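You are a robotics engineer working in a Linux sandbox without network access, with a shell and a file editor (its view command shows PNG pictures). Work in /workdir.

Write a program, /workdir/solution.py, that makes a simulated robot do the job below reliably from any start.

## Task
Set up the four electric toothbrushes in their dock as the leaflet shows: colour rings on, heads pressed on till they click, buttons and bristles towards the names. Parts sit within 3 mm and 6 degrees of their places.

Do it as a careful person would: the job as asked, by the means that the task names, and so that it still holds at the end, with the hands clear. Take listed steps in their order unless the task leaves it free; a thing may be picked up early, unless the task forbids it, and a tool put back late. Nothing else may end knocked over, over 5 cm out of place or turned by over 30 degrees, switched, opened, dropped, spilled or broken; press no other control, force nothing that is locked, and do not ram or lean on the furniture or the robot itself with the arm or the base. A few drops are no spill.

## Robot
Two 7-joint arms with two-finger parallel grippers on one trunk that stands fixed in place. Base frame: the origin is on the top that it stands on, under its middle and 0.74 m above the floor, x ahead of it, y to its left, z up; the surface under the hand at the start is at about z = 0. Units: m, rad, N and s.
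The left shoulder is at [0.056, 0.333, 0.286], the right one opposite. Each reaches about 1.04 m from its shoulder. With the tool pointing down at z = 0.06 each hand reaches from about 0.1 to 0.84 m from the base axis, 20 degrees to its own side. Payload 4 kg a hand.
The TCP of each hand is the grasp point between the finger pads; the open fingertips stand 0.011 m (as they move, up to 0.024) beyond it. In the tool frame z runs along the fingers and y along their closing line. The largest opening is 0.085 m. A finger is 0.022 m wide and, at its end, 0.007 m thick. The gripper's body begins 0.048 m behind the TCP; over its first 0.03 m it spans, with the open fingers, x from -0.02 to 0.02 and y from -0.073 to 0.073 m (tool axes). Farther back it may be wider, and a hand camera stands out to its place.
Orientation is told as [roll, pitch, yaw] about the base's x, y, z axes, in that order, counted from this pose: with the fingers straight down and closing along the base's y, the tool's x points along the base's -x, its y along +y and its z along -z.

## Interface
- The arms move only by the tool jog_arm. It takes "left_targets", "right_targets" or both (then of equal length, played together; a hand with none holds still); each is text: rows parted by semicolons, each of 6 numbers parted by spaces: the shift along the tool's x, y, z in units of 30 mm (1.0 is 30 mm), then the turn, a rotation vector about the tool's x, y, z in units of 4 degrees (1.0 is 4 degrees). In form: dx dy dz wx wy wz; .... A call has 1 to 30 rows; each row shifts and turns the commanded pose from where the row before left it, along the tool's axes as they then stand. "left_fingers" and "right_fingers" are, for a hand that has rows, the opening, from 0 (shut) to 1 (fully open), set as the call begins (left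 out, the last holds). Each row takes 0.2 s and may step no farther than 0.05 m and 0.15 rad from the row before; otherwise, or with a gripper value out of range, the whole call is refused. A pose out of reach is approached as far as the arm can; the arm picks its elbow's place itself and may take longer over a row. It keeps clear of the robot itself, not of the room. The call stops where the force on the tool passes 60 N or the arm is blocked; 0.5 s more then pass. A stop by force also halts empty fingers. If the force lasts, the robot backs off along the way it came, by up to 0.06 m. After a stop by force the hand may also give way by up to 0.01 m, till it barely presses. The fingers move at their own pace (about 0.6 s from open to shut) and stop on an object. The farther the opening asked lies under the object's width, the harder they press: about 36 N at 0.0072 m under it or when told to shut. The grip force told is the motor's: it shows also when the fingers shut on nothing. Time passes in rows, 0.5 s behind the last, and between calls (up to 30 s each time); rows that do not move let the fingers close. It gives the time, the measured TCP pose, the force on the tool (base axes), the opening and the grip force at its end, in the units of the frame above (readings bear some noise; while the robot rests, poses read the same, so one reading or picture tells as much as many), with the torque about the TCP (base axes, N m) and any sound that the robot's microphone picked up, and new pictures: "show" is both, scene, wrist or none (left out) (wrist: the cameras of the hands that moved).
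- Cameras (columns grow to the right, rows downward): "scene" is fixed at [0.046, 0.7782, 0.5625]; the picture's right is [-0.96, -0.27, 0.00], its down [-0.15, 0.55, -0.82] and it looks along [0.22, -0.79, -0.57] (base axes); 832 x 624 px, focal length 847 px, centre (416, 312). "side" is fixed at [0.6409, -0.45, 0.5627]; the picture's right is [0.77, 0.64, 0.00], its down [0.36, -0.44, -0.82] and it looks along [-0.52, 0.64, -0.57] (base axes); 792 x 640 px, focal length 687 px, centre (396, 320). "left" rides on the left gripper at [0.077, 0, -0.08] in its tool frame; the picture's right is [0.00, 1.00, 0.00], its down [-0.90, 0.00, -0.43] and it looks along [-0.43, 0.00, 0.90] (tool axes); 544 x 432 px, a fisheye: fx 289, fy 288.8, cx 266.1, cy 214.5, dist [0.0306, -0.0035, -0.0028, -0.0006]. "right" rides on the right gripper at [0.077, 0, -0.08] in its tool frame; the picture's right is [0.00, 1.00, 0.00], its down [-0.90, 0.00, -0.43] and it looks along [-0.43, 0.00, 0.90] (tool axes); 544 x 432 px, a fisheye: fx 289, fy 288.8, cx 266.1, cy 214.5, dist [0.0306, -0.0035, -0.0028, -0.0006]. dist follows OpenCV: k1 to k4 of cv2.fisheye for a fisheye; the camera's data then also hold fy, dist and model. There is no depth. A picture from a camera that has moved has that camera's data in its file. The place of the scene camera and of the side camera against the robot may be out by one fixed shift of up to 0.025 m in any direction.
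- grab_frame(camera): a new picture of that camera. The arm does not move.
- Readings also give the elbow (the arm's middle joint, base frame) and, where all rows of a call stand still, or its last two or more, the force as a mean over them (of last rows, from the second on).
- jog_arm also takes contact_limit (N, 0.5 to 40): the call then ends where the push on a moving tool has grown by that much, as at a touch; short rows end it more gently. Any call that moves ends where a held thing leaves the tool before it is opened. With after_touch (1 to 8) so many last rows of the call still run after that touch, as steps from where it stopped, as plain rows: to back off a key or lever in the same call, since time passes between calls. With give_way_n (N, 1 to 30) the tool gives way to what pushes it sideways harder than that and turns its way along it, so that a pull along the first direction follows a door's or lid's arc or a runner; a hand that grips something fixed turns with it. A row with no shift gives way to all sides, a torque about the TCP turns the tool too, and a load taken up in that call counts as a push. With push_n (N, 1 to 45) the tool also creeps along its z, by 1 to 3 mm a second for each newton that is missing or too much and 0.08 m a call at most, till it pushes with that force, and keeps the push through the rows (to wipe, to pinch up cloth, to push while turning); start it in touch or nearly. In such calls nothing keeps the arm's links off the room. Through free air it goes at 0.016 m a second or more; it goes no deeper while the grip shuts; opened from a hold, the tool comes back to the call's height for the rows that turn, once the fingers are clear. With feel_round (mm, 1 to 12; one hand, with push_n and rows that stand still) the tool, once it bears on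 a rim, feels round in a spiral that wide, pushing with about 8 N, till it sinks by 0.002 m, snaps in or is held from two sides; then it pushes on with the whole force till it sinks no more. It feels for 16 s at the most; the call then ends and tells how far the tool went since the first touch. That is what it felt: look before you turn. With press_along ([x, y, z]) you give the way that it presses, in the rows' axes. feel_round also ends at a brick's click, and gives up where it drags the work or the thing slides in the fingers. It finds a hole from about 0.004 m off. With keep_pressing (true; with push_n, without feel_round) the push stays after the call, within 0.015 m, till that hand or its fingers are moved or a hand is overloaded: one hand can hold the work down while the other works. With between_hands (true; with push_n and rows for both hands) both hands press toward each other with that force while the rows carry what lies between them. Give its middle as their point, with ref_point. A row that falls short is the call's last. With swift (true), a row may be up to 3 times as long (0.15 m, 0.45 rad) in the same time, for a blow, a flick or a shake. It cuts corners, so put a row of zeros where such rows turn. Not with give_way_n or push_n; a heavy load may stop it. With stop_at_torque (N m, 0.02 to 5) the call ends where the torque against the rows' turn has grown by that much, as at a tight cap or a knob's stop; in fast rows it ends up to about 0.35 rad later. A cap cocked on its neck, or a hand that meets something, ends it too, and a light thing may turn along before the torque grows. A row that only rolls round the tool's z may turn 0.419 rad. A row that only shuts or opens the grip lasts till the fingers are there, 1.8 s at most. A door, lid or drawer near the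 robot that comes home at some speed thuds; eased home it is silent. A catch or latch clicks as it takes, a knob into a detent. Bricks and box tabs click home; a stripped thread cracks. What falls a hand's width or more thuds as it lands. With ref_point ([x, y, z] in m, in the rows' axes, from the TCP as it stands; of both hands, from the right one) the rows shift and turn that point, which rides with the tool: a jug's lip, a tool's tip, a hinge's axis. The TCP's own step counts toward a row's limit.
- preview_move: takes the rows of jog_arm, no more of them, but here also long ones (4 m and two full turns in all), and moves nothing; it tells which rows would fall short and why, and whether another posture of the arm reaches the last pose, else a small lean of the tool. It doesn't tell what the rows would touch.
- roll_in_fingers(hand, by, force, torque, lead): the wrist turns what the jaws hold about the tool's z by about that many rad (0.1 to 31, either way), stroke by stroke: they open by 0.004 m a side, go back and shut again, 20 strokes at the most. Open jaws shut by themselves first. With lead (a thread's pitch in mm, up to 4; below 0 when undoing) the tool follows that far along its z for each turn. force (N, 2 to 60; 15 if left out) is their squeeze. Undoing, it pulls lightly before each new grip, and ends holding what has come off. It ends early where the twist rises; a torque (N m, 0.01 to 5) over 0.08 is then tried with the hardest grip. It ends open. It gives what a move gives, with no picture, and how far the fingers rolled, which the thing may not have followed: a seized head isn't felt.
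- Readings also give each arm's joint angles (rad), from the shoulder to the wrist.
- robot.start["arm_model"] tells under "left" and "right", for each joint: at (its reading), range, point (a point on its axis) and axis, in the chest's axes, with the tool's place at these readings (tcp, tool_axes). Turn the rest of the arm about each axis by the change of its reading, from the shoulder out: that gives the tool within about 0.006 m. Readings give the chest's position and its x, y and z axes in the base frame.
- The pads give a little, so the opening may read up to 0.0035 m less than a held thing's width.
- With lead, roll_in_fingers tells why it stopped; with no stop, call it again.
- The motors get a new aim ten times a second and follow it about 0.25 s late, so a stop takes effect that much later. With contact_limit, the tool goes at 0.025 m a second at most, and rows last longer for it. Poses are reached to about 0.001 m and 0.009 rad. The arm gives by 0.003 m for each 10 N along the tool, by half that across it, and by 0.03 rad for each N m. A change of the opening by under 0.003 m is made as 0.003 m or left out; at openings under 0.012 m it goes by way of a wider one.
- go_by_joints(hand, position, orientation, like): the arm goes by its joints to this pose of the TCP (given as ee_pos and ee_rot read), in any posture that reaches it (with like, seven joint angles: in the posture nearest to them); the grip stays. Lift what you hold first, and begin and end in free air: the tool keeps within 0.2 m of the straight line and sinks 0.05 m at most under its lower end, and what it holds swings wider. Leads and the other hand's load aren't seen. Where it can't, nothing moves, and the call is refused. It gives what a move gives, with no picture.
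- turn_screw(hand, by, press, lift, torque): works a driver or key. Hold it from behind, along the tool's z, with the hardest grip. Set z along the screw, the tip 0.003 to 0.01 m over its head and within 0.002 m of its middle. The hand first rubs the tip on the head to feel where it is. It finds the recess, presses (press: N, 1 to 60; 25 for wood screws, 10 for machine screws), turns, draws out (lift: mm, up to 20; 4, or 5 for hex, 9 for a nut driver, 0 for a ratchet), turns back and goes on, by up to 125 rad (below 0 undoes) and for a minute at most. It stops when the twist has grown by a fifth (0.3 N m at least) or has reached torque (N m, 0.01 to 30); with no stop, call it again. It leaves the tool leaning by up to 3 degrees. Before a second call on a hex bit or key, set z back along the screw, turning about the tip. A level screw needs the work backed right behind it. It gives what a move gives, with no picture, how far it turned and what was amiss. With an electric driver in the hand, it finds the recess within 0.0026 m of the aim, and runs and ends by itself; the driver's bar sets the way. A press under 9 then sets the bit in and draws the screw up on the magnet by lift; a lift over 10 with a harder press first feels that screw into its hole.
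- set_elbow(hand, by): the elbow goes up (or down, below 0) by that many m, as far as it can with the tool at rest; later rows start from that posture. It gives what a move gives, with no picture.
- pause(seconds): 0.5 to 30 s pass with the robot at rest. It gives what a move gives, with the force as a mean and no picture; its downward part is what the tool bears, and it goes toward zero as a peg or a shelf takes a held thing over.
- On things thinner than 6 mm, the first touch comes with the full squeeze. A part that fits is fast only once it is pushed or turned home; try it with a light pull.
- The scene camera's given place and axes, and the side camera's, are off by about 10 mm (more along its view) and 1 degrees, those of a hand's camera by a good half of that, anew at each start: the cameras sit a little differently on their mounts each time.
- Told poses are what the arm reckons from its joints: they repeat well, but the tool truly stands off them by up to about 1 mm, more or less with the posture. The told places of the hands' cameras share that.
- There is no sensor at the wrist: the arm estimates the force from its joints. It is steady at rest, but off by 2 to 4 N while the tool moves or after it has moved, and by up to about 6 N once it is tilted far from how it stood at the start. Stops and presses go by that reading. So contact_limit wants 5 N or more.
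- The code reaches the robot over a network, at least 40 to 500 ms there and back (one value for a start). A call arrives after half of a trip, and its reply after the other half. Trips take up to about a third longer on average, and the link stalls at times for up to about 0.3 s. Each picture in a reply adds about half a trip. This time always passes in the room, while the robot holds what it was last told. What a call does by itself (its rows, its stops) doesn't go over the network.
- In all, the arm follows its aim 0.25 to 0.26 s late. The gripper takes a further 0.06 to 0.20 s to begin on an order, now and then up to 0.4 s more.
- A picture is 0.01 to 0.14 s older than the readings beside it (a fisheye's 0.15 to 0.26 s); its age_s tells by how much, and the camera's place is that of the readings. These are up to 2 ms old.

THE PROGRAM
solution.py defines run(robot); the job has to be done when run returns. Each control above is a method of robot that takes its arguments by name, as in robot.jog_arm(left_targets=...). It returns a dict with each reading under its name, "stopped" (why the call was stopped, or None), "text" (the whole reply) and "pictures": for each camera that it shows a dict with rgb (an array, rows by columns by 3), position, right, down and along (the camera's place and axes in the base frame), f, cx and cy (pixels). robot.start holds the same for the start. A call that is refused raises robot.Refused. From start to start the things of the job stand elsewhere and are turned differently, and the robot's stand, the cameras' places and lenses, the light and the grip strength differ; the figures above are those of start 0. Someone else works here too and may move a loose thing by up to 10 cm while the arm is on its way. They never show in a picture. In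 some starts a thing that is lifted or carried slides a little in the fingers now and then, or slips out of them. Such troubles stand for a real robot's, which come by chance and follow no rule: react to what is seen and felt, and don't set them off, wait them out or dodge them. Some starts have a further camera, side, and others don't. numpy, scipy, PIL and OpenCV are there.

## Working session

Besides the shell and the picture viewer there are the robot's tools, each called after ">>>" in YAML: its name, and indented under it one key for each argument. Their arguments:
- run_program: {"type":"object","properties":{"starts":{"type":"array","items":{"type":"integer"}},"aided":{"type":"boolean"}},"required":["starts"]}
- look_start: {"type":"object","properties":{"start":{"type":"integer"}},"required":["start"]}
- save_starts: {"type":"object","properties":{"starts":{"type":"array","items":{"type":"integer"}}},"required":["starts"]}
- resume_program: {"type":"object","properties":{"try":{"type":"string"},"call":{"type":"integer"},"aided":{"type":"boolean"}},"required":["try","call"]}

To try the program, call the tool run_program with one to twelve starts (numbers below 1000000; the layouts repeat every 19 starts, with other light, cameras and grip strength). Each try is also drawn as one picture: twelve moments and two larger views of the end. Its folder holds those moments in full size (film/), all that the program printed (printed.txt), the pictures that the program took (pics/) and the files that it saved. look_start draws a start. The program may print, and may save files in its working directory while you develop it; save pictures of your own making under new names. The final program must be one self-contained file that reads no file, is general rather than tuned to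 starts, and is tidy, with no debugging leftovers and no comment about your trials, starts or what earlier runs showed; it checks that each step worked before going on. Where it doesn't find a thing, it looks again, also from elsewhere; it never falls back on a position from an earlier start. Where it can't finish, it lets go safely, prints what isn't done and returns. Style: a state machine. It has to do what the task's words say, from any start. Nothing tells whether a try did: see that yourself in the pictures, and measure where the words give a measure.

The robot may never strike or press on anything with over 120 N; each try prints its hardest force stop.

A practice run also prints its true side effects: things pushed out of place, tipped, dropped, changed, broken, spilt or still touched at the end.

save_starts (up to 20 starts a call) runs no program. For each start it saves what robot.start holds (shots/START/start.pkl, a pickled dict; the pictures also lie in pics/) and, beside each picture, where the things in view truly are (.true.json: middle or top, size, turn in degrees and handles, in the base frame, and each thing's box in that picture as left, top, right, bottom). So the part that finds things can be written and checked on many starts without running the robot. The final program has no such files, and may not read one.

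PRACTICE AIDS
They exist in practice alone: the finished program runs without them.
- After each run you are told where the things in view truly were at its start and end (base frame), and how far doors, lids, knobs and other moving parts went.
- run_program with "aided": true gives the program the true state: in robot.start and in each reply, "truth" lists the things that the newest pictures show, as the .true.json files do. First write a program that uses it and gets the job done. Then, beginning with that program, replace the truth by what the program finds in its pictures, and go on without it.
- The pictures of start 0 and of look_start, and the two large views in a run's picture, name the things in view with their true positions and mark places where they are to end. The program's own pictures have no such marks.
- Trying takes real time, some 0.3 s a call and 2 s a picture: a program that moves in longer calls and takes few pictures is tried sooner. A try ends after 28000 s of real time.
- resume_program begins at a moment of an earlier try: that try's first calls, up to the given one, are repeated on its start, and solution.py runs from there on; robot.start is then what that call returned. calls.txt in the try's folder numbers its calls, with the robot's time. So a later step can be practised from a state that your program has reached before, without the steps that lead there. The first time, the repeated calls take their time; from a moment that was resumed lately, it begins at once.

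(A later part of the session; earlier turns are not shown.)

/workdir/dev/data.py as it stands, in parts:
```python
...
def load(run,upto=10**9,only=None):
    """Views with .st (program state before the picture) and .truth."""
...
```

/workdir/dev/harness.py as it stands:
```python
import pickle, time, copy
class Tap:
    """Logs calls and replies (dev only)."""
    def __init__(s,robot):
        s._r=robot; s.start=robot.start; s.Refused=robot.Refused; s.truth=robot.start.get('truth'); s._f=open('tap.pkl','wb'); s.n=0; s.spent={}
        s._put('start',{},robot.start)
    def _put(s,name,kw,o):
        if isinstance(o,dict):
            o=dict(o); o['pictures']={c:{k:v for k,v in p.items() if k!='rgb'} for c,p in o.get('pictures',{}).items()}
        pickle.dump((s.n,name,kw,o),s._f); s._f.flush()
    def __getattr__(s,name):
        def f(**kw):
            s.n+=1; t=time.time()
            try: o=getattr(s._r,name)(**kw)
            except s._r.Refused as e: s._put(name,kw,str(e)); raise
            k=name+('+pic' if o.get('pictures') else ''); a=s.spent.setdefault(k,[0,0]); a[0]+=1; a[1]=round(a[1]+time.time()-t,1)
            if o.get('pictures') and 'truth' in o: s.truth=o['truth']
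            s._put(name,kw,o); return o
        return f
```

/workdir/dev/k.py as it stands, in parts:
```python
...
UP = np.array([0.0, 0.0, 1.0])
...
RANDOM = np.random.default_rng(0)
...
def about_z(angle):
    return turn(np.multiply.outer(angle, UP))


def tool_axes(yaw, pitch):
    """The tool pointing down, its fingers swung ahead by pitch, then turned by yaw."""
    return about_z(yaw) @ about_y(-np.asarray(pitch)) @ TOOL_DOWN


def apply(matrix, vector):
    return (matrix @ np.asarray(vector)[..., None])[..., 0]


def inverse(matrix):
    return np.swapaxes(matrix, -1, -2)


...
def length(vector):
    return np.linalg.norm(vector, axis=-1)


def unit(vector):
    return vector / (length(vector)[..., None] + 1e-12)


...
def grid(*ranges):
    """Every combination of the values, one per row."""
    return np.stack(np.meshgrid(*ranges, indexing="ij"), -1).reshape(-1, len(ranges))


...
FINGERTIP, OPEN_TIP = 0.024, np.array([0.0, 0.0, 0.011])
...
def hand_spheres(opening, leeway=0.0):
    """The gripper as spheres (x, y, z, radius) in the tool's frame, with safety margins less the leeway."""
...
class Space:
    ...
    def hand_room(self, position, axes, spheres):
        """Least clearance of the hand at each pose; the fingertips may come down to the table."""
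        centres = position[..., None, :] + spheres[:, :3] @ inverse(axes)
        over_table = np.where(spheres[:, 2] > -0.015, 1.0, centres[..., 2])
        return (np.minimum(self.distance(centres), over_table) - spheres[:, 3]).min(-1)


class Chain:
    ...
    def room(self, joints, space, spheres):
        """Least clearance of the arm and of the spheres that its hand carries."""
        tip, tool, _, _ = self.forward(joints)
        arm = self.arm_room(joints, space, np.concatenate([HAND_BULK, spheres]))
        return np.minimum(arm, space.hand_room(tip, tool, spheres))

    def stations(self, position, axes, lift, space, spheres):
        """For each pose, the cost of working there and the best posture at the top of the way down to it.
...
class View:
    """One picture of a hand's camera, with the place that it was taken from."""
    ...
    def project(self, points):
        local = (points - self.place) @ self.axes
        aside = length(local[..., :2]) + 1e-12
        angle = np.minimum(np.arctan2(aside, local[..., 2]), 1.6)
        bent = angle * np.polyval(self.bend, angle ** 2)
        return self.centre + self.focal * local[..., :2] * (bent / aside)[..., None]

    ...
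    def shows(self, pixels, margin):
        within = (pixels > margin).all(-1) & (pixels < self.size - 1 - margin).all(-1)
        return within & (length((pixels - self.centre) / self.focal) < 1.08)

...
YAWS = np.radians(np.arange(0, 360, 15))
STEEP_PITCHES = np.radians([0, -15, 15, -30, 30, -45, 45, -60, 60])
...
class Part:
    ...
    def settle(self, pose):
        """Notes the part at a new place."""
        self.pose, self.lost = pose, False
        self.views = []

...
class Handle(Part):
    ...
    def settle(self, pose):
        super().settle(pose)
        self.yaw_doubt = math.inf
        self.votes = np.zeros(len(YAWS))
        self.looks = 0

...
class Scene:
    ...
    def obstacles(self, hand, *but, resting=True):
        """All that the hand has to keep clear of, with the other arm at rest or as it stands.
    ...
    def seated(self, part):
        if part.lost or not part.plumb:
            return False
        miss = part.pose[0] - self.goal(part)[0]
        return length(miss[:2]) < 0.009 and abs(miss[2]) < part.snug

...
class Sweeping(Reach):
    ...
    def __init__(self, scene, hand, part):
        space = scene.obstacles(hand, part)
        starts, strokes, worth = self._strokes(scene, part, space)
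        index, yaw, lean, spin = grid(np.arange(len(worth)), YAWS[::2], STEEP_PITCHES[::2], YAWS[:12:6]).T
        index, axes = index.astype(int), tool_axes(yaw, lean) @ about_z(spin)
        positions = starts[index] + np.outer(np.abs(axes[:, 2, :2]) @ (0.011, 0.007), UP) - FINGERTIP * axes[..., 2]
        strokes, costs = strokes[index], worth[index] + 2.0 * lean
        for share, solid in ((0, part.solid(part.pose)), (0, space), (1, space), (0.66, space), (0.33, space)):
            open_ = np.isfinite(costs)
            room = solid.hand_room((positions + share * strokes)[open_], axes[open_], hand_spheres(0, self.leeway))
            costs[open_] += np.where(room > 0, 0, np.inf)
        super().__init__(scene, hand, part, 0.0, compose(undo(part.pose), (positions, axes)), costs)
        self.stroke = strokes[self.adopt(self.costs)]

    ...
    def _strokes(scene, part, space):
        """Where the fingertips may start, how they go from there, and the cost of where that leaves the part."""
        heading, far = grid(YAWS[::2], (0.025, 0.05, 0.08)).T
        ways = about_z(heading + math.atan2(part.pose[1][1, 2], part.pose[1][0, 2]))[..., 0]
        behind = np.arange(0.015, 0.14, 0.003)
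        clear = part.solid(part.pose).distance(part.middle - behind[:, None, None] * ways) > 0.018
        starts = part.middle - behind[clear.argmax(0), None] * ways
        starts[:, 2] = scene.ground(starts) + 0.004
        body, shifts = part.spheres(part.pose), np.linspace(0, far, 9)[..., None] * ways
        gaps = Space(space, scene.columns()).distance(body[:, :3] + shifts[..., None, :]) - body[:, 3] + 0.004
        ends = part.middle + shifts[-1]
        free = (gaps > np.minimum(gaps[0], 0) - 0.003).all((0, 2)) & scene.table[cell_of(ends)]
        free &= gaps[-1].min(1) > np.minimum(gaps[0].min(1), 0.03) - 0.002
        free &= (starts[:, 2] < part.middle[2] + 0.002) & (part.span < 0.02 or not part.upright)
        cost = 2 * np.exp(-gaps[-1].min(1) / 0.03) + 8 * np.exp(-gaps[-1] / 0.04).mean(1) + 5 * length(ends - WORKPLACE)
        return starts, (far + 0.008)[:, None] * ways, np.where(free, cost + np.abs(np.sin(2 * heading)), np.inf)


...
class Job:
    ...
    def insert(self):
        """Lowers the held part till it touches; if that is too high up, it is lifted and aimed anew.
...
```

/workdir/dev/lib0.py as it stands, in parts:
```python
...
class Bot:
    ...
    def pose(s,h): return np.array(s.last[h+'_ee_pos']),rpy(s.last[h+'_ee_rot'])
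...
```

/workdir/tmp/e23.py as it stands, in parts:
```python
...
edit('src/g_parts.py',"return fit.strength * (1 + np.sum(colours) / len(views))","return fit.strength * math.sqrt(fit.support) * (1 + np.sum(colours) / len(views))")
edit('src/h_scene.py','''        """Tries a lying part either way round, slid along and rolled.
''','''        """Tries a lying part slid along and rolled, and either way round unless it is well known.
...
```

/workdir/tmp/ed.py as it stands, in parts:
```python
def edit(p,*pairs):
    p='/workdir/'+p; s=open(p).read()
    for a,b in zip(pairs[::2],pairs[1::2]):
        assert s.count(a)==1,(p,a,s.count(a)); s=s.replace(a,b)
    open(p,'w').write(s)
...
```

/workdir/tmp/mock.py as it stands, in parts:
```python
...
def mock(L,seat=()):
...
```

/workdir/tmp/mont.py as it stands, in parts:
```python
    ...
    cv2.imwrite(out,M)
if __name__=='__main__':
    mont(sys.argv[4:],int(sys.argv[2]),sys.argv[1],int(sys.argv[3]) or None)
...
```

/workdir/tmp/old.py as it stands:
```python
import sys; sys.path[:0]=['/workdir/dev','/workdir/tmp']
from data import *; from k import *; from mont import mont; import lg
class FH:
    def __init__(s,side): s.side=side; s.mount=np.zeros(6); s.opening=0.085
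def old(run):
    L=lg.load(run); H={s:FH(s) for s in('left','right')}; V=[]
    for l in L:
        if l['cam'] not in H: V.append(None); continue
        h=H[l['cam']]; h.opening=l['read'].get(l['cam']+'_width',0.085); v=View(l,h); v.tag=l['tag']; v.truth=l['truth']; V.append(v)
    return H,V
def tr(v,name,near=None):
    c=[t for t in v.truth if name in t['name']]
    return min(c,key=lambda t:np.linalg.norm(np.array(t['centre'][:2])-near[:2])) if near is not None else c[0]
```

View /workdir/runs/034_start127/film.png

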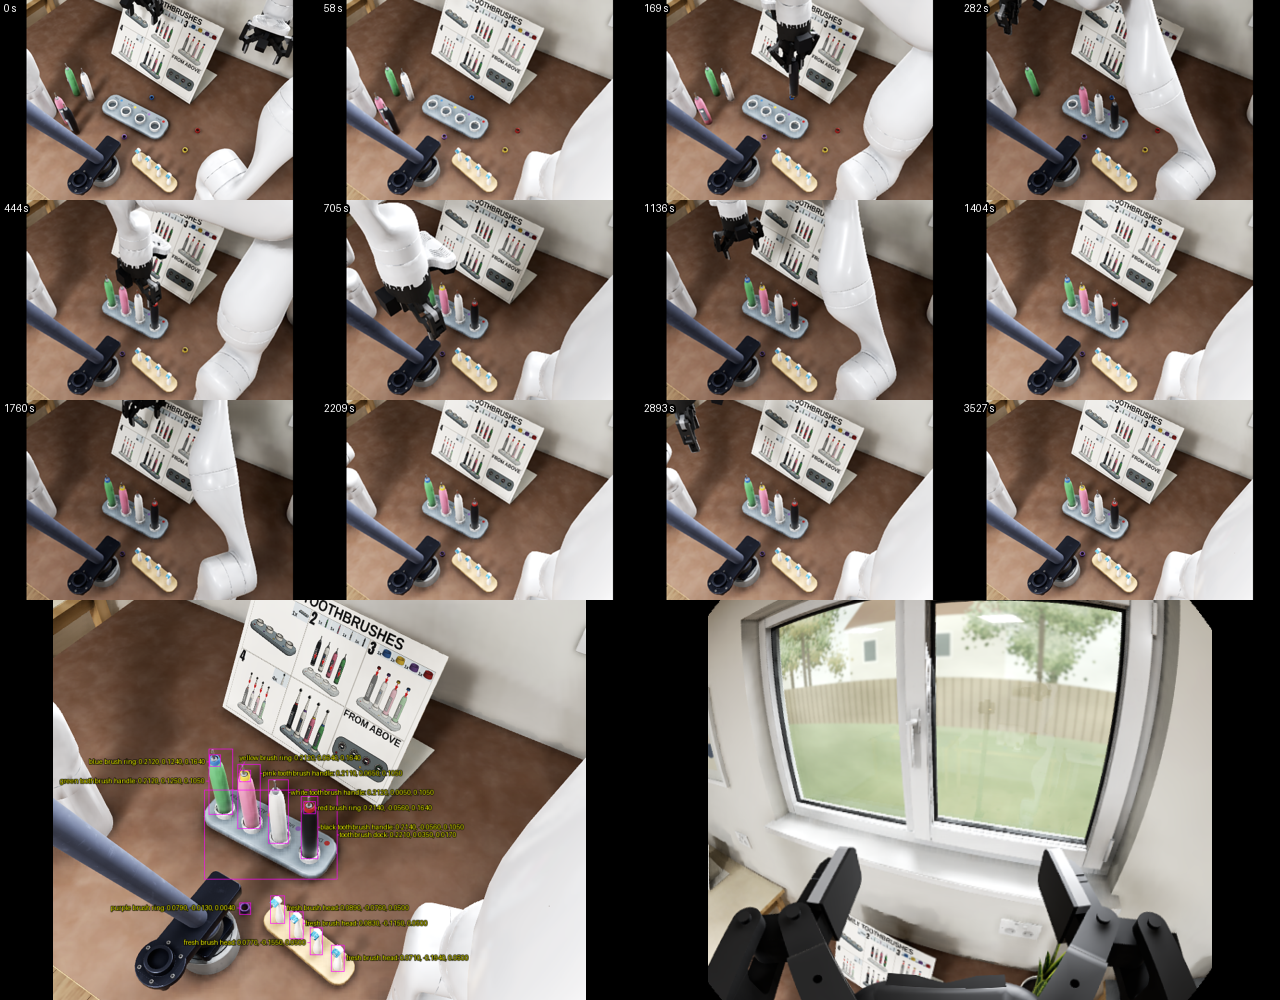

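View /workdir/runs/034_start128/film.png

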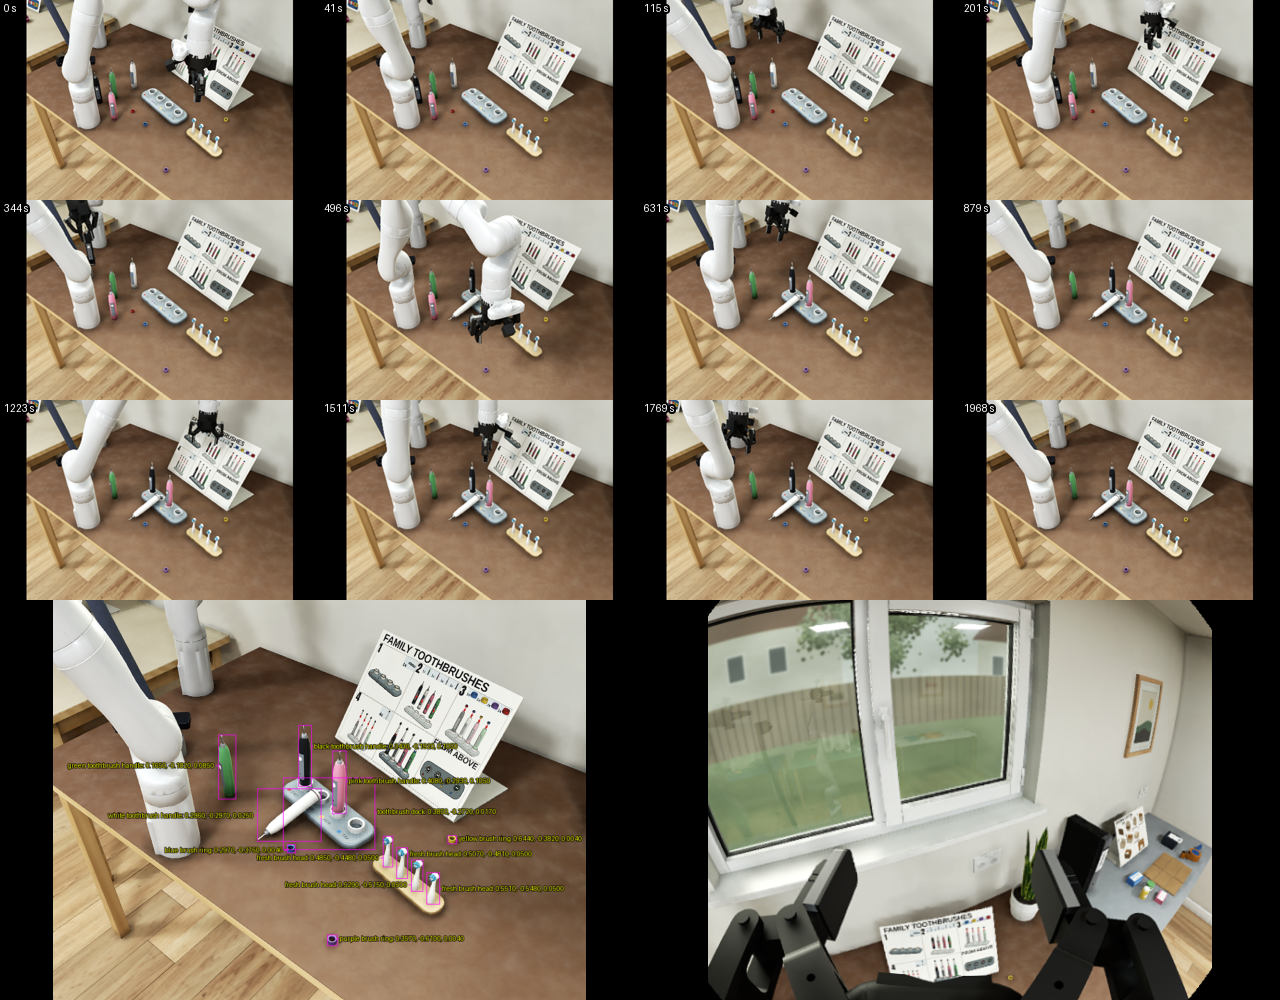

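View /workdir/runs/034_start130/film.png

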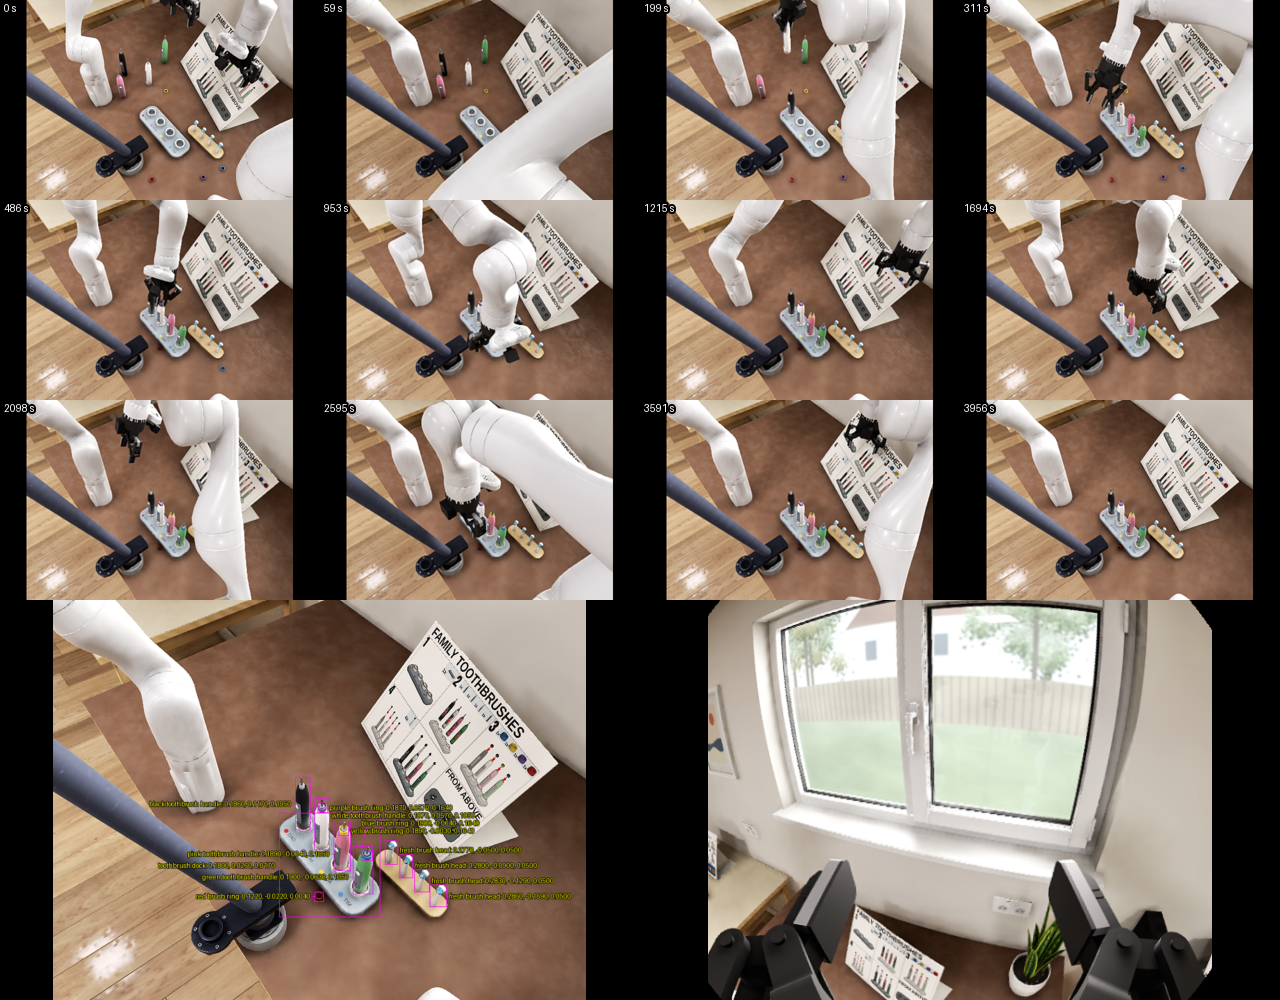

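```bash
cd /workdir; cat dev/drive.py; echo ------; cat dev/lay.py | head -60; echo ------; cat tmp/mock.py | head -70; echo -----; cat tmp/ed.py; nproc; free -g | head -2
```

```text
"""Dev wrapper: logs each state and compares with the truth when aided."""
import time,pickle,os,traceback
import numpy as np, math
import k
from k import *
from harness import Tap
def tname(part):
    return {Handle:BRUSHES[part.slot][0]+' toothbrush handle',Ring:BRUSHES[part.slot][1]+' brush ring',Head:'fresh brush head'}[type(part)]
def tpose(part,truth):
    c=[t for t in truth or [] if t['name']==tname(part)]
    if not c or part.pose is None: return None
    mid=part.pose[0]+part.pose[1][:,2]*{Handle:0.085,Ring:0.004,Head:0.0385}[type(part)]+(part.pose[1]@FRONT*0.002 if type(part) is Head else 0)
    t=min(c,key=lambda t:length(np.array(t['centre'])-mid)); return t,mid
def perr(part,truth):
    r=tpose(part,truth)
    if r is None: return '?'
    t,mid=r; d=(mid-t['centre'])*1000; a=np.degrees(wrap(yaw_of(part.pose[1])-np.radians(t['yaw'])))
    return f"({d[0]:.0f},{d[1]:.0f},{d[2]:.0f}"+('' if type(part) is Ring else f",{a:.0f}°")+(f",tilt{t['tilt']}/{np.degrees(math.acos(min(1,part.pose[1][2,2]))):.0f}" if t['tilt']>1 else '')+')'
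def short(p): return '-' if p is None else type(p).__name__[:2]+str(p.slot)
class Dev(Job):
    def __init__(s,robot):
        s.tap=robot; super().__init__(robot); s.f=open('log.txt','w'); s.t0=time.time(); s.snap=open('snap.pkl','wb'); s.line=[]
        import cfg; s.drops=cfg.drops(np.random.default_rng(int(abs(robot.start['left_ee_pos'][0]+robot.start['right_ee_pos'][1])*1e4)+cfg.SEED))
        for p in s.scene.parts: p.tries=2*cfg.RESUME
    def log(s,*a): print(*a,file=s.f,flush=True)
    def see(s,pose=None):
        st=dict(dock=s.scene.dock,holder=s.scene.holder,parts=[dict(p.__dict__,probes=None,lying_probes=None,views=None) for p in s.scene.parts],held=s.scene.held and s.scene.parts.index(s.scene.held),grip=s.grip,first_grip=s.first_grip,mount={h.side:h.mount for h in s.hands},state=s.state.name,part=s.part and s.scene.parts.index(s.part))
        try: v=super().see(pose)
        finally: pickle.dump((s.tap.n,st),s.snap); s.snap.flush()
        if s.scene.held: s.log(f'   #{s.tap.n} held {perr(s.part,s.tap.truth)} grip {(s.grip[0]*1000).round(1)}')
        return v
    def step(s,state):
        s.state=state; t=time.time(); c=time.process_time(); n=s.tap.n
        if s.scene.held and state in (State.CARRY,State.INSERT) and (s.scene.parts.index(s.part),state.name) in s.drops:
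            s.drops.remove((s.scene.parts.index(s.part),state.name)); s.hand.fingers(s.part.width+0.008); s.hand.fingers(0); s.log(f'#{s.tap.n} SABOTAGE {short(s.part)} before {state.name}')
        try: nx=super().step(state)
        except Trouble as e:
            s.log(f'#{n}-{s.tap.n} {state.name} {short(s.part)} TROUBLE {e}'); print(f'#{s.tap.n}',end=' '); raise
        x=''; T=s.tap.truth
        if state is State.CHOOSE and nx in (State.GRASP,State.SWEEP): x=f'{s.plan.hand.side} cost {s.plan.cost:.1f} pitch {np.degrees(math.acos(min(1,-(s.plan.origin[1]@s.plan.grip[1])[2,2]))):.0f}{"L"*s.plan.lying} rise {s.plan.lift[2]:.2f}{"S"*int(abs(s.plan.lift[0])>0)} aside {getattr(s.plan,"aside",None)}'
        if state is State.SWEEP: x=f'stroke {s.plan.stroke*1000}'
        if state in (State.SURVEY,State.SEARCH,State.VERIFY): x=' '.join(short(p)+('LOST' if p.lost else perr(p,T)) for p in s.scene.parts)
        if state is State.INSPECT: x=' '.join(f'{short(p)}{perr(p,T)}d{np.degrees(p.yaw_doubt):.1f}' for p in s.scene.parts[:4] if not p.lost)
        if state is State.INSERT: x=f'gap {(compose(s.hand.pose,s.grip)[0][2]-s.plan.end(0)[0][2])*1000:.1f} F {s.hand.force}'
        if state in (State.PRESS,State.TAMP): x=f'home {s.part.home}'
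        if state is State.RELEASE: x=perr(s.part,T)
        s.log(f'#{n}-{s.tap.n} {state.name} {short(s.part)} {x} [{time.time()-t:.0f}s cpu{time.process_time()-c:.1f}]')
        return nx
def drive(robot):
    np.set_printoptions(precision=1,suppress=True,linewidth=200)
    robot=Tap(robot); j=Dev(robot)
    om=j.scene.measure
    def m(part,view,doubt=0.006,stays=False):
        r=om(part,view,doubt,stays)
        if not stays: j.log(f'   #{robot.n} measure {short(part)} {r} {perr(part,robot.truth)} d{np.degrees(part.yaw_doubt):.1f}')
        return r
    j.scene.measure=m
    try: j.run()
    except Exception: j.log(traceback.format_exc()); print(traceback.format_exc()[-600:])
    print(f'{time.time()-j.t0:.0f}s cpu {time.process_time():.0f} calls {robot.n}')
------
import json,glob,pickle,numpy as np
def truth(s):
    T={}; heads=[]
    for f in sorted(glob.glob(f'/workdir/shots/{s}/pics/*.true.json')):
        th=json.load(open(f))['things']
        for t in th:
            if t['name']=='fresh brush head':
                if not any(np.linalg.norm(np.array(h['centre'])-t['centre'])<0.005 for h in heads): heads.append(t)
            else: T[t['name']]=t
    T['heads']=heads
    return T
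def start(s): return pickle.load(open(f'/workdir/shots/{s}/start.pkl','rb'))
------
from old import *
import lay,drive,time
np.set_printoptions(precision=1,suppress=True,linewidth=200)
def mock(L,seat=()):
    T=lay.truth(L); r=FakeRobot(); r.start=lay.start(L); H=[Hand(r,s) for s in('left','right')]
    for h in H: h.joints=h.rest; h.resting=True
    sc=Scene(H); P=lambda t:(np.array(t['centre'])*(1,1,0),about_z(np.radians(t['yaw'])))
    sc.dock=P(T['toothbrush dock']); hs=T['heads']
    sc.holder=P(T['brush head holder']) if 'brush head holder' in T else (np.mean([h['centre'] for h in hs],0)*(1,1,0),P(hs[0])[1])
    lf=compose(P(T['leaflet']),(np.array([0,-LEAFLET_DEPTH/2,0]),np.eye(3))); slope=np.array([0,LEAFLET_DEPTH,LEAFLET_TOP]); tilt=turn((math.atan2(LEAFLET_TOP,LEAFLET_DEPTH),0,0))
    sc.screens.add_box(*compose(lf,(slope/2-0.004*tilt[:,2],tilt)),(LEAFLET_HALF,length(slope)/2,0.004)); sc.screens.add_box(*compose(lf,(-0.1*FRONT,np.eye(3))),(LEAFLET_HALF,0.1,0.004))
    way=lf[1][:,1]; far=lf[0]@way+0.29; sc.room=Space(); sc.room.fields=[lambda p:far-0.01-p@way]; sc.leaflet=lf
    reach=np.min([length(CELLS-h.chain.foot) for h in H],0); sc.table=(CELLS@way<far-0.02)&(CELLS@way>far-0.85)&(reach<0.8)&(np.abs((CELLS-lf[0])@lf[1][:,0])<0.65)
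    for i,p in enumerate(sc.parts):
        t=T.get(drive.tname(p)) if i<8 else hs[min(i-8,len(hs)-1)]
        if i in seat: p.settle(sc.goal(p))
        elif t: q=P(t); p.settle((q[0]+(i>=8)*HOLDER_TOP*UP,q[1]))
        if i<4: p.yaw_doubt=0.01
    return sc
def lay_down(sc,p,xy,yaw):
    a,b=sc.laid(p,np.array([[*xy,0.]]),np.array([yaw])); p.settle((a[0],b[0]))
-----
def edit(p,*pairs):
    p='/workdir/'+p; s=open(p).read()
    for a,b in zip(pairs[::2],pairs[1::2]):
        assert s.count(a)==1,(p,a,s.count(a)); s=s.replace(a,b)
    open(p,'w').write(s)
def between(p,a,b,new):
    p='/workdir/'+p; s=open(p).read(); i=s.index(a); j=s.index(b,i) if b else len(s); open(p,'w').write(s[:i]+new+s[j:])
2
               total        used        free      shared  buff/cache   available
Mem:               3           0           3           0           0           3
```

```bash
cd /workdir; cat dev/harness.py | head -60; echo -----; cat tmp/q3.py | head -60; echo ----; ls runs/034_start127/pics | wc -l; awk '{printf "%s:%s:%s ", $1,$2,substr($4,1,1)}' runs/034_start127/calls.txt | cut -c2200-5200
```

```text
import pickle, time, copy
class Tap:
    """Logs calls and replies (dev only)."""
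    def __init__(s,robot):
        s._r=robot; s.start=robot.start; s.Refused=robot.Refused; s.truth=robot.start.get('truth'); s._f=open('tap.pkl','wb'); s.n=0; s.spent={}
        s._put('start',{},robot.start)
    def _put(s,name,kw,o):
        if isinstance(o,dict):
            o=dict(o); o['pictures']={c:{k:v for k,v in p.items() if k!='rgb'} for c,p in o.get('pictures',{}).items()}
        pickle.dump((s.n,name,kw,o),s._f); s._f.flush()
    def __getattr__(s,name):
        def f(**kw):
            s.n+=1; t=time.time()
            try: o=getattr(s._r,name)(**kw)
            except s._r.Refused as e: s._put(name,kw,str(e)); raise
            k=name+('+pic' if o.get('pictures') else ''); a=s.spent.setdefault(k,[0,0]); a[0]+=1; a[1]=round(a[1]+time.time()-t,1)
            if o.get('pictures') and 'truth' in o: s.truth=o['truth']
            s._put(name,kw,o); return o
        return f
-----
from old import *
import drive
np.set_printoptions(precision=1,suppress=True,linewidth=200)
class J(Job):
    def __init__(s): pass
    def holding(s): return True
H,V=load('024_start76')
for v in V:
    j=J(); j.hand=v.hand; v.hand.opening=0.0248; j.part=p=Handle(0); j.grip=j.first_grip=v.st['first_grip']; j.first_width=0.0248; j.plan=type('P',(),dict(lying=False))
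    j.check_held(v); print(v.n,j.grip[0]*1000,drive.perr(p,v.truth))
H,V=load('024_start73'); V={v.n:v for v in V}
v=V[315]; sc=scene_at(H,v); print(sc.measure(sc.parts[9],v,0.004))
for ns in ((381,),(381,383),(393,),(395,),(397,),(400,)):
    W=[V[n] for n in ns]; sc=scene_at(H,V[381]); sc.table=np.zeros(CELLS.shape[:2],bool); p=sc.parts[1]; p.lost=True; s=sc.locate(p,W,np.zeros((0,3))+[[0.3,0.3,0]]); print(ns,round(s,2),drive.perr(p,W[0].truth),p.plumb)
----
632
2.8:p 196:465.1:j 197:466.1:j 198:467.8:j 199:468.8:j 200:469.7:j 201:470.7:j 202:472.1:j 203:474.4:j 204:478.6:g 205:479.5:j 206:479.9:p 207:481.5:j 208:482.6:j 209:487.0:j 210:487.9:j 211:488.9:j 212:490.7:j 213:494.7:g 214:495.4:j 215:496.4:j 216:496.6:p 217:499.0:j 218:499.9:j 219:501.7:j 220:502.7:j 221:503.6:j 222:504.8:j 223:506.1:j 224:508.5:j 225:510.4:g 226:511.4:j 227:511.9:p 228:513.4:j 229:514.5:j 230:518.7:j 231:519.9:j 232:520.9:j 233:522.6:j 234:527.5:g 235:528.8:j 236:529.8:j 237:534.3:g 238:535.2:j 239:539.9:g 240:540.8:j 241:546.6:g 242:547.6:j 243:555.6:g 244:556.6:j 245:564.4:g 246:565.3:j 247:572.3:g 248:573.3:j 249:583.5:g 250:584.5:j 251:594.7:g 252:595.6:j 253:605.7:g 254:606.7:j 255:617.7:g 256:618.6:j 257:629.4:g 258:630.3:j 259:641.5:g 260:642.5:j 261:655.0:g 262:656.0:j 263:669.3:g 264:670.3:j 265:687.1:g 266:688.0:j 267:704.0:g 268:705.0:j 269:722.1:g 270:723.1:j 271:738.4:g 272:739.4:j 273:755.2:g 274:757.7:g 275:760.6:g 276:763.4:g 277:764.4:j 278:781.9:g 279:785.2:g 280:786.2:j 281:804.7:g 282:805.7:j 283:825.2:g 284:826.2:j 285:845.2:g 286:846.2:j 287:866.1:g 288:867.1:j 289:889.0:g 290:890.7:g 291:891.7:j 292:915.0:g 293:916.0:j 294:938.7:g 295:939.7:j 296:963.1:g 297:966.5:g 298:967.5:j 299:992.4:g 300:993.3:j 301:1015.0:j 302:1017.9:g 303:1020.7:g 304:1024.3:g 305:1027.9:g 306:1028.9:j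 307:1033.2:j 308:1037.4:j 309:1039.5:g 310:1040.5:j 311:1044.7:j 312:1049.0:j 313:1052.7:g 314:1056.3:g 315:1060.7:g 316:1065.2:g 317:1066.1:j 318:1070.4:j 319:1074.6:j 320:1076.7:g 321:1077.7:j 322:1081.9:j 323:1086.2:j 324:1100.7:g 325:1101.7:j 326:1108.9:g 327:1109.9:j 328:1116.0:g 329:1117.0:j 330:1125.0:g 331:1125.9:j 332:1136.4:g 333:1137.4:j 334:1144.2:g 335:1145.2:j 336:1155.5:g 337:1156.5:j 338:1168.4:g 339:1169.3:j 340:1182.1:g 341:1183.0:j 342:1197.6:g 343:1198.6:j 344:1208.2:g 345:1209.2:j 346:1221.2:g 347:1222.2:j 348:1234.8:g 349:1235.8:j 350:1249.4:g 351:1250.4:j 352:1262.9:g 353:1263.8:j 354:1277.7:g 355:1278.6:j 356:1295.9:g 357:1296.8:j 358:1313.0:g 359:1314.0:j 360:1333.0:g 361:1334.0:j 362:1351.6:g 363:1352.5:j 364:1369.3:g 365:1372.0:g 366:1373.0:j 367:1392.2:g 368:1396.3:g 369:1402.9:g 370:1403.9:j 371:1408.1:j 372:1415.9:g 373:1416.9:j 374:1419.5:g 375:1420.4:j 376:1424.7:j 377:1431.8:g 378:1432.7:j 379:1436.5:g 380:1440.1:g 381:1446.7:g 382:1447.7:j 383:1451.9:j 384:1459.7:g 385:1460.7:j 386:1463.3:g 387:1464.2:j 388:1468.5:j 389:1475.6:g 390:1476.5:j 391:1490.9:g 392:1491.9:j 393:1498.8:g 394:1499.8:j 395:1504.2:g 396:1505.1:j 397:1512.6:g 398:1513.5:j 399:1519.9:g 400:1520.9:j 401:1528.5:g 402:1529.5:j 403:1537.4:g 404:1538.4:j 405:1548.7:g 406:1549.7:j 407:1561.8:g 408:1562.8:j 409:1576.9:g 410:1577.9:j 411:1589.5:g 412:1590.5:j 413:1602.2:g 414:1603.2:j 415:1621.0:g 416:1621.9:j 417:1640.8:g 418:1641.8:j 419:1653.9:g 420:1654.8:j 421:1669.2:g 422:1670.2:j 423:1685.6:g 424:1686.5:j 425:1703.1:g 426:1704.0:j 427:1720.3:g 428:1721.2:j 429:1741.0:g 430:1742.0:j 431:1759.6:g 432:1760.6:j 433:1775.6:j 434:17
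```

```bash
cd /workdir/tmp; export OPENBLAS_NUM_THREADS=1; cat old.py | head -50; cat > u1.py <<'E'
from mock import *
for L,i,xy in ((13,5,(0.079,-0.013)),(16,4,(0.122,-0.022))):
    sc=mock(L,seat=[k for k in range(8) if k!=i]); p=sc.parts[i]; p.settle((np.array([*xy,0.]),np.eye(3)))
    for way in (Transfer,Removal,Sweeping):
        t=time.time(); print(L,way.__name__,[round(way(sc,h,p).cost,1) for h in sc.hands],round(time.time()-t,1))
E
python u1.py; ls ../runs/034_start127/pics | sed -n 250,262p | tr '\n' ' '; cat ../runs/034_start127/pics/$(ls ../runs/034_start127/pics | sed -n 251p)
```

```text
import sys; sys.path[:0]=['/workdir/dev','/workdir/tmp']
from data import *; from k import *; from mont import mont; import lg
class FH:
    def __init__(s,side): s.side=side; s.mount=np.zeros(6); s.opening=0.085
def old(run):
    L=lg.load(run); H={s:FH(s) for s in('left','right')}; V=[]
    for l in L:
        if l['cam'] not in H: V.append(None); continue
        h=H[l['cam']]; h.opening=l['read'].get(l['cam']+'_width',0.085); v=View(l,h); v.tag=l['tag']; v.truth=l['truth']; V.append(v)
    return H,V
def tr(v,name,near=None):
    c=[t for t in v.truth if name in t['name']]
    return min(c,key=lambda t:np.linalg.norm(np.array(t['centre'][:2])-near[:2])) if near is not None else c[0]
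13 Transfer [np.float64(inf), np.float64(inf)] 0.5
13 Removal [np.float64(inf), np.float64(inf)] 0.5
13 Sweeping [np.float64(inf), np.float64(inf)] 0.2
16 Transfer [np.float64(inf), np.float64(inf)] 0.5
16 Removal [np.float64(inf), np.float64(inf)] 0.5
16 Sweeping [np.float64(inf), np.float64(inf)] 0.2
374_right.png 376_right.json 376_right.png 378_right.json 378_right.png 380_right.json 380_right.png 383_right.json 383_right.png 385_right.json 385_right.png 387_right.json 387_right.png {"position": [0.0796, 0.1549, 0.3303], "right": [1.0, -0.0055, 0.003], "down": [-0.0062, -0.9032, 0.4292], "along": [0.0003, -0.4292, -0.9032], "f": 289.0, "cx": 266.1, "cy": 214.5, "fy": 288.8, "dist": [0.0306, -0.0035, -0.0028, -0.0006], "model": "fisheye", "age_s": 0.228}
```

```bash
cd /workdir/tmp; export OPENBLAS_NUM_THREADS=1; cat > u2.py <<'E'
import sys,glob,json; sys.path.insert(0,'/workdir/dev')
from k import *
class FH:
    side='x'; opening=0.085; mount=(np.zeros(3),np.eye(3)); table_tint=np.array([0.31,-0.29,4.6])
def views(run,a,b):
    out=[]
    for f in sorted(glob.glob(f'/workdir/runs/{run}/pics/*.json')):
        n=int(f.split('/')[-1].split('_')[0])
        if a<=n<=b and ('left' in f or 'right' in f):
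            p=json.load(open(f)); p['rgb']=cv2.imread(f[:-4]+'png')[:,:,::-1].copy(); v=View(p,FH()); v.n=n; out.append(v)
    return out
if __name__=='__main__':
    tiles=[]
    for run,a,b,xy in (('034_start127',250,400,(0.079,-0.013)),('034_start130',150,500,(0.122,-0.022))):
        P=np.array([*xy,0.004]); c=[]
        for v in views(run,a,b):
            px=v.project(P)
            if v.shows(px,50) and length(v.place-P)<0.42: c.append((v,px))
        print(run,[v.n for v,_ in c])
        row=[]
        for v,px in c[:: max(1,len(c)//6)][:6]:
            t=cv2.getRectSubPix(v.rgb,(100,100),tuple(map(float,px))); t=cv2.resize(t,(250,250),interpolation=cv2.INTER_CUBIC); cv2.putText(t,str(v.n),(3,15),0,0.5,(255,255,0)); row.append(t)
        tiles.append(np.hstack(row+[np.zeros((250,250,3),np.uint8)]*(6-len(row))))
    cv2.imwrite('a.png',np.vstack(tiles)[:,:,::-1])
E
python u2.py
```

```text
034_start127 [251, 260, 262, 264, 270, 273, 277, 279, 295, 298, 300, 305, 323, 326, 328, 336, 374, 376, 380, 398, 400]
034_start130 [156, 159, 164, 167, 176, 182, 185, 192, 201, 208, 210, 213, 216, 219, 224, 227, 237, 239, 241, 247, 262, 264, 269, 284, 286, 291, 294, 297, 318, 327, 334, 387, 389, 391, 393, 397, 411, 413, 416, 422, 438, 454, 488, 491, 493]
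```

View /workdir/tmp/a.png

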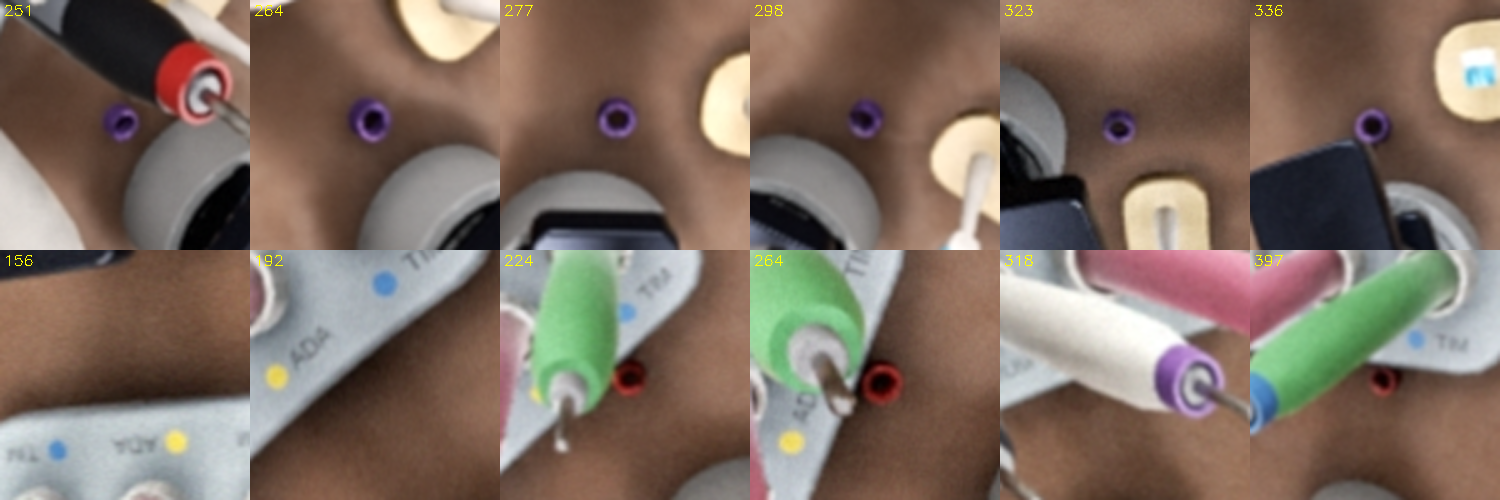

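```bash
cd /workdir/tmp; export OPENBLAS_NUM_THREADS=1; cat > u3.py <<'E'
from mock import *
rng=np.random.default_rng(0)
for L,i,xy in ((13,5,(0.079,-0.013)),(16,4,(0.122,-0.022)),(16,4,(0.09,0.0)),(16,4,(0.11,0.02)),(16,4,(0.06,0.0)),(4,4,(0.1,0.0)),(4,4,(0.07,0.03))):
    sc=mock(L,seat=[k for k in range(8) if k!=i]); p=sc.parts[i]; p.settle((np.array([*xy,0.]),np.eye(3)))
    for h in sc.hands:
        space=sc.obstacles(h,p); N=20000
        yaw,lean,spin=rng.uniform(0,2*np.pi,N),np.arccos(rng.uniform(0.3,1,N)),rng.uniform(0,2*np.pi,N)
        axes=tool_axes(yaw,lean)@about_z(spin)
        low=np.stack([0.011*np.sign(-axes[:,2,0]),0.007*np.sign(-axes[:,2,1]),np.full(N,FINGERTIP)],-1)
        pos=np.array([*xy,0.006])-apply(axes,low)
        sp=hand_spheres(0,0.0); room=space.hand_room(pos,axes,sp); ok=np.flatnonzero(room>0)
        out=f'{L} {xy} {h.side} drag: {len(ok)} best room {room.max()*1000:.1f}'
        ok=ok[np.argsort(-room[ok])][:300]
        if len(ok):
            c,_=h.chain.stations(pos[ok],axes[ok],0*UP,space,sp); c2,_=h.chain.stations(pos[ok],axes[ok],0.21*UP,space,sp); b=ok[c2.argmin()]
            out+=f' arm ok {np.isfinite(c).sum()} plumb ok {np.isfinite(c2).sum()} best {c2.min():.1f} at yaw {np.degrees(yaw[b]):.0f} lean {np.degrees(lean[b]):.0f} spin {np.degrees(spin[b]):.0f} room {room[b]*1000:.1f}'
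        print(out)
E
python u3.py
```

```text
13 (0.079, -0.013) left drag: 1 best room 0.7 arm ok 0 plumb ok 0 best inf at yaw 251 lean 68 spin 220 room 0.7
13 (0.079, -0.013) right drag: 4 best room 1.1 arm ok 1 plumb ok 0 best inf at yaw 245 lean 65 spin 223 room 1.1
16 (0.122, -0.022) left drag: 306 best room 9.6 arm ok 42 plumb ok 27 best 1.7 at yaw 75 lean 21 spin 117 room 3.8
16 (0.122, -0.022) right drag: 383 best room 10.5 arm ok 0 plumb ok 0 best inf at yaw 76 lean 44 spin 272 room 10.5
16 (0.09, 0.0) left drag: 34 best room 3.5 arm ok 8 plumb ok 1 best 3.4 at yaw 101 lean 31 spin 82 room 0.0
16 (0.09, 0.0) right drag: 28 best room 4.8 arm ok 0 plumb ok 0 best inf at yaw 103 lean 60 spin 130 room 4.8
16 (0.11, 0.02) left drag: 317 best room 12.1 arm ok 0 plumb ok 0 best inf at yaw 276 lean 48 spin 225 room 12.1
16 (0.11, 0.02) right drag: 181 best room 8.3 arm ok 26 plumb ok 18 best 1.8 at yaw 268 lean 26 spin 230 room 5.6
16 (0.06, 0.0) left drag: 0 best room -3.2
16 (0.06, 0.0) right drag: 0 best room -2.9
4 (0.1, 0.0) left drag: 67 best room 8.4 arm ok 8 plumb ok 0 best inf at yaw 103 lean 58 spin 139 room 8.4
4 (0.1, 0.0) right drag: 107 best room 8.2 arm ok 0 plumb ok 0 best inf at yaw 85 lean 48 spin 85 room 8.2
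4 (0.07, 0.03) left drag: 184 best room 7.6 arm ok 0 plumb ok 0 best inf at yaw 288 lean 59 spin 214 room 7.6
4 (0.07, 0.03) right drag: 113 best room 6.0 arm ok 6 plumb ok 0 best inf at yaw 295 lean 61 spin 224 room 6.0
```

```bash
cd /workdir/tmp; export OPENBLAS_NUM_THREADS=1; cat > e26.py <<'E'
from ed import *
edit('src/h_scene.py',
'''        index, yaw, lean, spin = grid(np.arange(len(worth)), YAWS[::2], STEEP_PITCHES[::2], YAWS[:12:6]).T
        index, axes = index.astype(int), tool_axes(yaw, lean) @ about_z(spin)
        positions = starts[index] + np.outer(np.abs(axes[:, 2, :2]) @ (0.011, 0.007), UP) - FINGERTIP * axes[..., 2]
        strokes, costs = strokes[index], worth[index] + 2.0 * lean
''',
'''        index = RANDOM.choice(np.append(np.flatnonzero(np.isfinite(worth)), 0), 15000)
        yaw, lean, spin = RANDOM.uniform(size=(3, len(index))) * [[2 * math.pi], [1.15], [2 * math.pi]]
        axes, strokes = tool_axes(yaw, lean) @ about_z(spin), strokes[index]
        positions = starts[index] + np.outer(np.abs(axes[:, 2, :2]) @ (0.011, 0.007), UP) - FINGERTIP * axes[..., 2]
        askew = np.abs(apply(inverse(axes), unit(strokes))[:, :2]).min(1)
        costs = worth[index] + 2.0 * lean + 2.0 * askew
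''',
'''            costs[open_] += np.where(room > 0, 0, np.inf)
''',
'''            costs[open_] += np.where(room > 0, 0, np.inf)
        costs[np.isfinite(costs).cumsum() > 600] = np.inf
''',
'''        heading, far = grid(YAWS[::2], (0.025, 0.05, 0.08)).T
        ways = about_z(heading + math.atan2(part.pose[1][1, 2], part.pose[1][0, 2]))[..., 0]
''',
'''        heading, far = grid(YAWS, (0.025, 0.05, 0.08)).T
        along = scene.dock[1][:, 0] if part.upright else part.pose[1][:, 2]
        ways = about_z(heading + math.atan2(along[1], along[0]))[..., 0]
''',
'''        return starts, (far + 0.008)[:, None] * ways, np.where(free, cost + np.abs(np.sin(2 * heading)), np.inf)
''',
'''        cost += 0 if part.upright else np.abs(np.sin(2 * heading))
        return starts, (far + 0.008)[:, None] * ways, np.where(free, cost, np.inf)
''')
E
python e26.py; cat ../src/*.py > ../dev/k.py; python u1.py
```

```text
13 Transfer [np.float64(inf), np.float64(inf)] 0.6
13 Removal [np.float64(inf), np.float64(inf)] 0.6
13 Sweeping [np.float64(inf), np.float64(inf)] 2.4
16 Transfer [np.float64(inf), np.float64(inf)] 0.5
16 Removal [np.float64(inf), np.float64(inf)] 0.5
16 Sweeping [np.float64(14.6), np.float64(inf)] 3.6
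```

```bash
cd /workdir/tmp; export OPENBLAS_NUM_THREADS=1; cat > u4.py <<'E'
from mock import *
import itertools,copy
def without(sc,hs):
    s=copy.copy(sc); base=sc.others
    gone=[p for h in hs for p in sc.parts[h.slot::4] if p is h or sc.seated(p)]
    s.others=lambda *but: base(*but,*gone); return s
for L,i,xy in ((13,5,(0.079,-0.013)),(16,4,(0.122,-0.022)),(16,4,(0.09,0.0)),(16,4,(0.11,0.02)),(16,4,(0.06,0.0)),(4,4,(0.1,0.0)),(4,4,(0.07,0.03))):
    sc=mock(L,seat=[k for k in range(8) if k!=i]); p=sc.parts[i]; p.settle((np.array([*xy,0.]),np.eye(3)))
    hs=sorted(sc.parts[:4],key=lambda h:length(h.middle-p.middle)); out=[]
    for n in range(5):
        s=without(sc,hs[:n]); out.append((n,*[round(float(min(way(s,h,p).cost for h in sc.hands)),1) for way in (Removal,Sweeping)]))
        if np.isfinite(out[-1][1]): break
    print(L,xy,out)
E
python u4.py
```

```text
13 (0.079, -0.013) [(0, inf, 11.5), (1, inf, 10.9), (2, 5.3, 10.0)]
16 (0.122, -0.022) [(0, inf, 14.2), (1, inf, 14.0), (2, 3.6, 13.3)]
16 (0.09, 0.0) [(0, inf, inf), (1, inf, 10.7), (2, 4.1, 7.8)]
16 (0.11, 0.02) [(0, inf, 11.5), (1, 4.0, 8.8)]
16 (0.06, 0.0) [(0, inf, inf), (1, inf, inf), (2, inf, inf), (3, inf, inf), (4, inf, inf)]
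4 (0.1, 0.0) [(0, inf, inf), (1, 6.2, inf)]
4 (0.07, 0.03) [(0, inf, inf), (1, inf, inf), (2, inf, 9.7), (3, 4.7, 8.5)]
```

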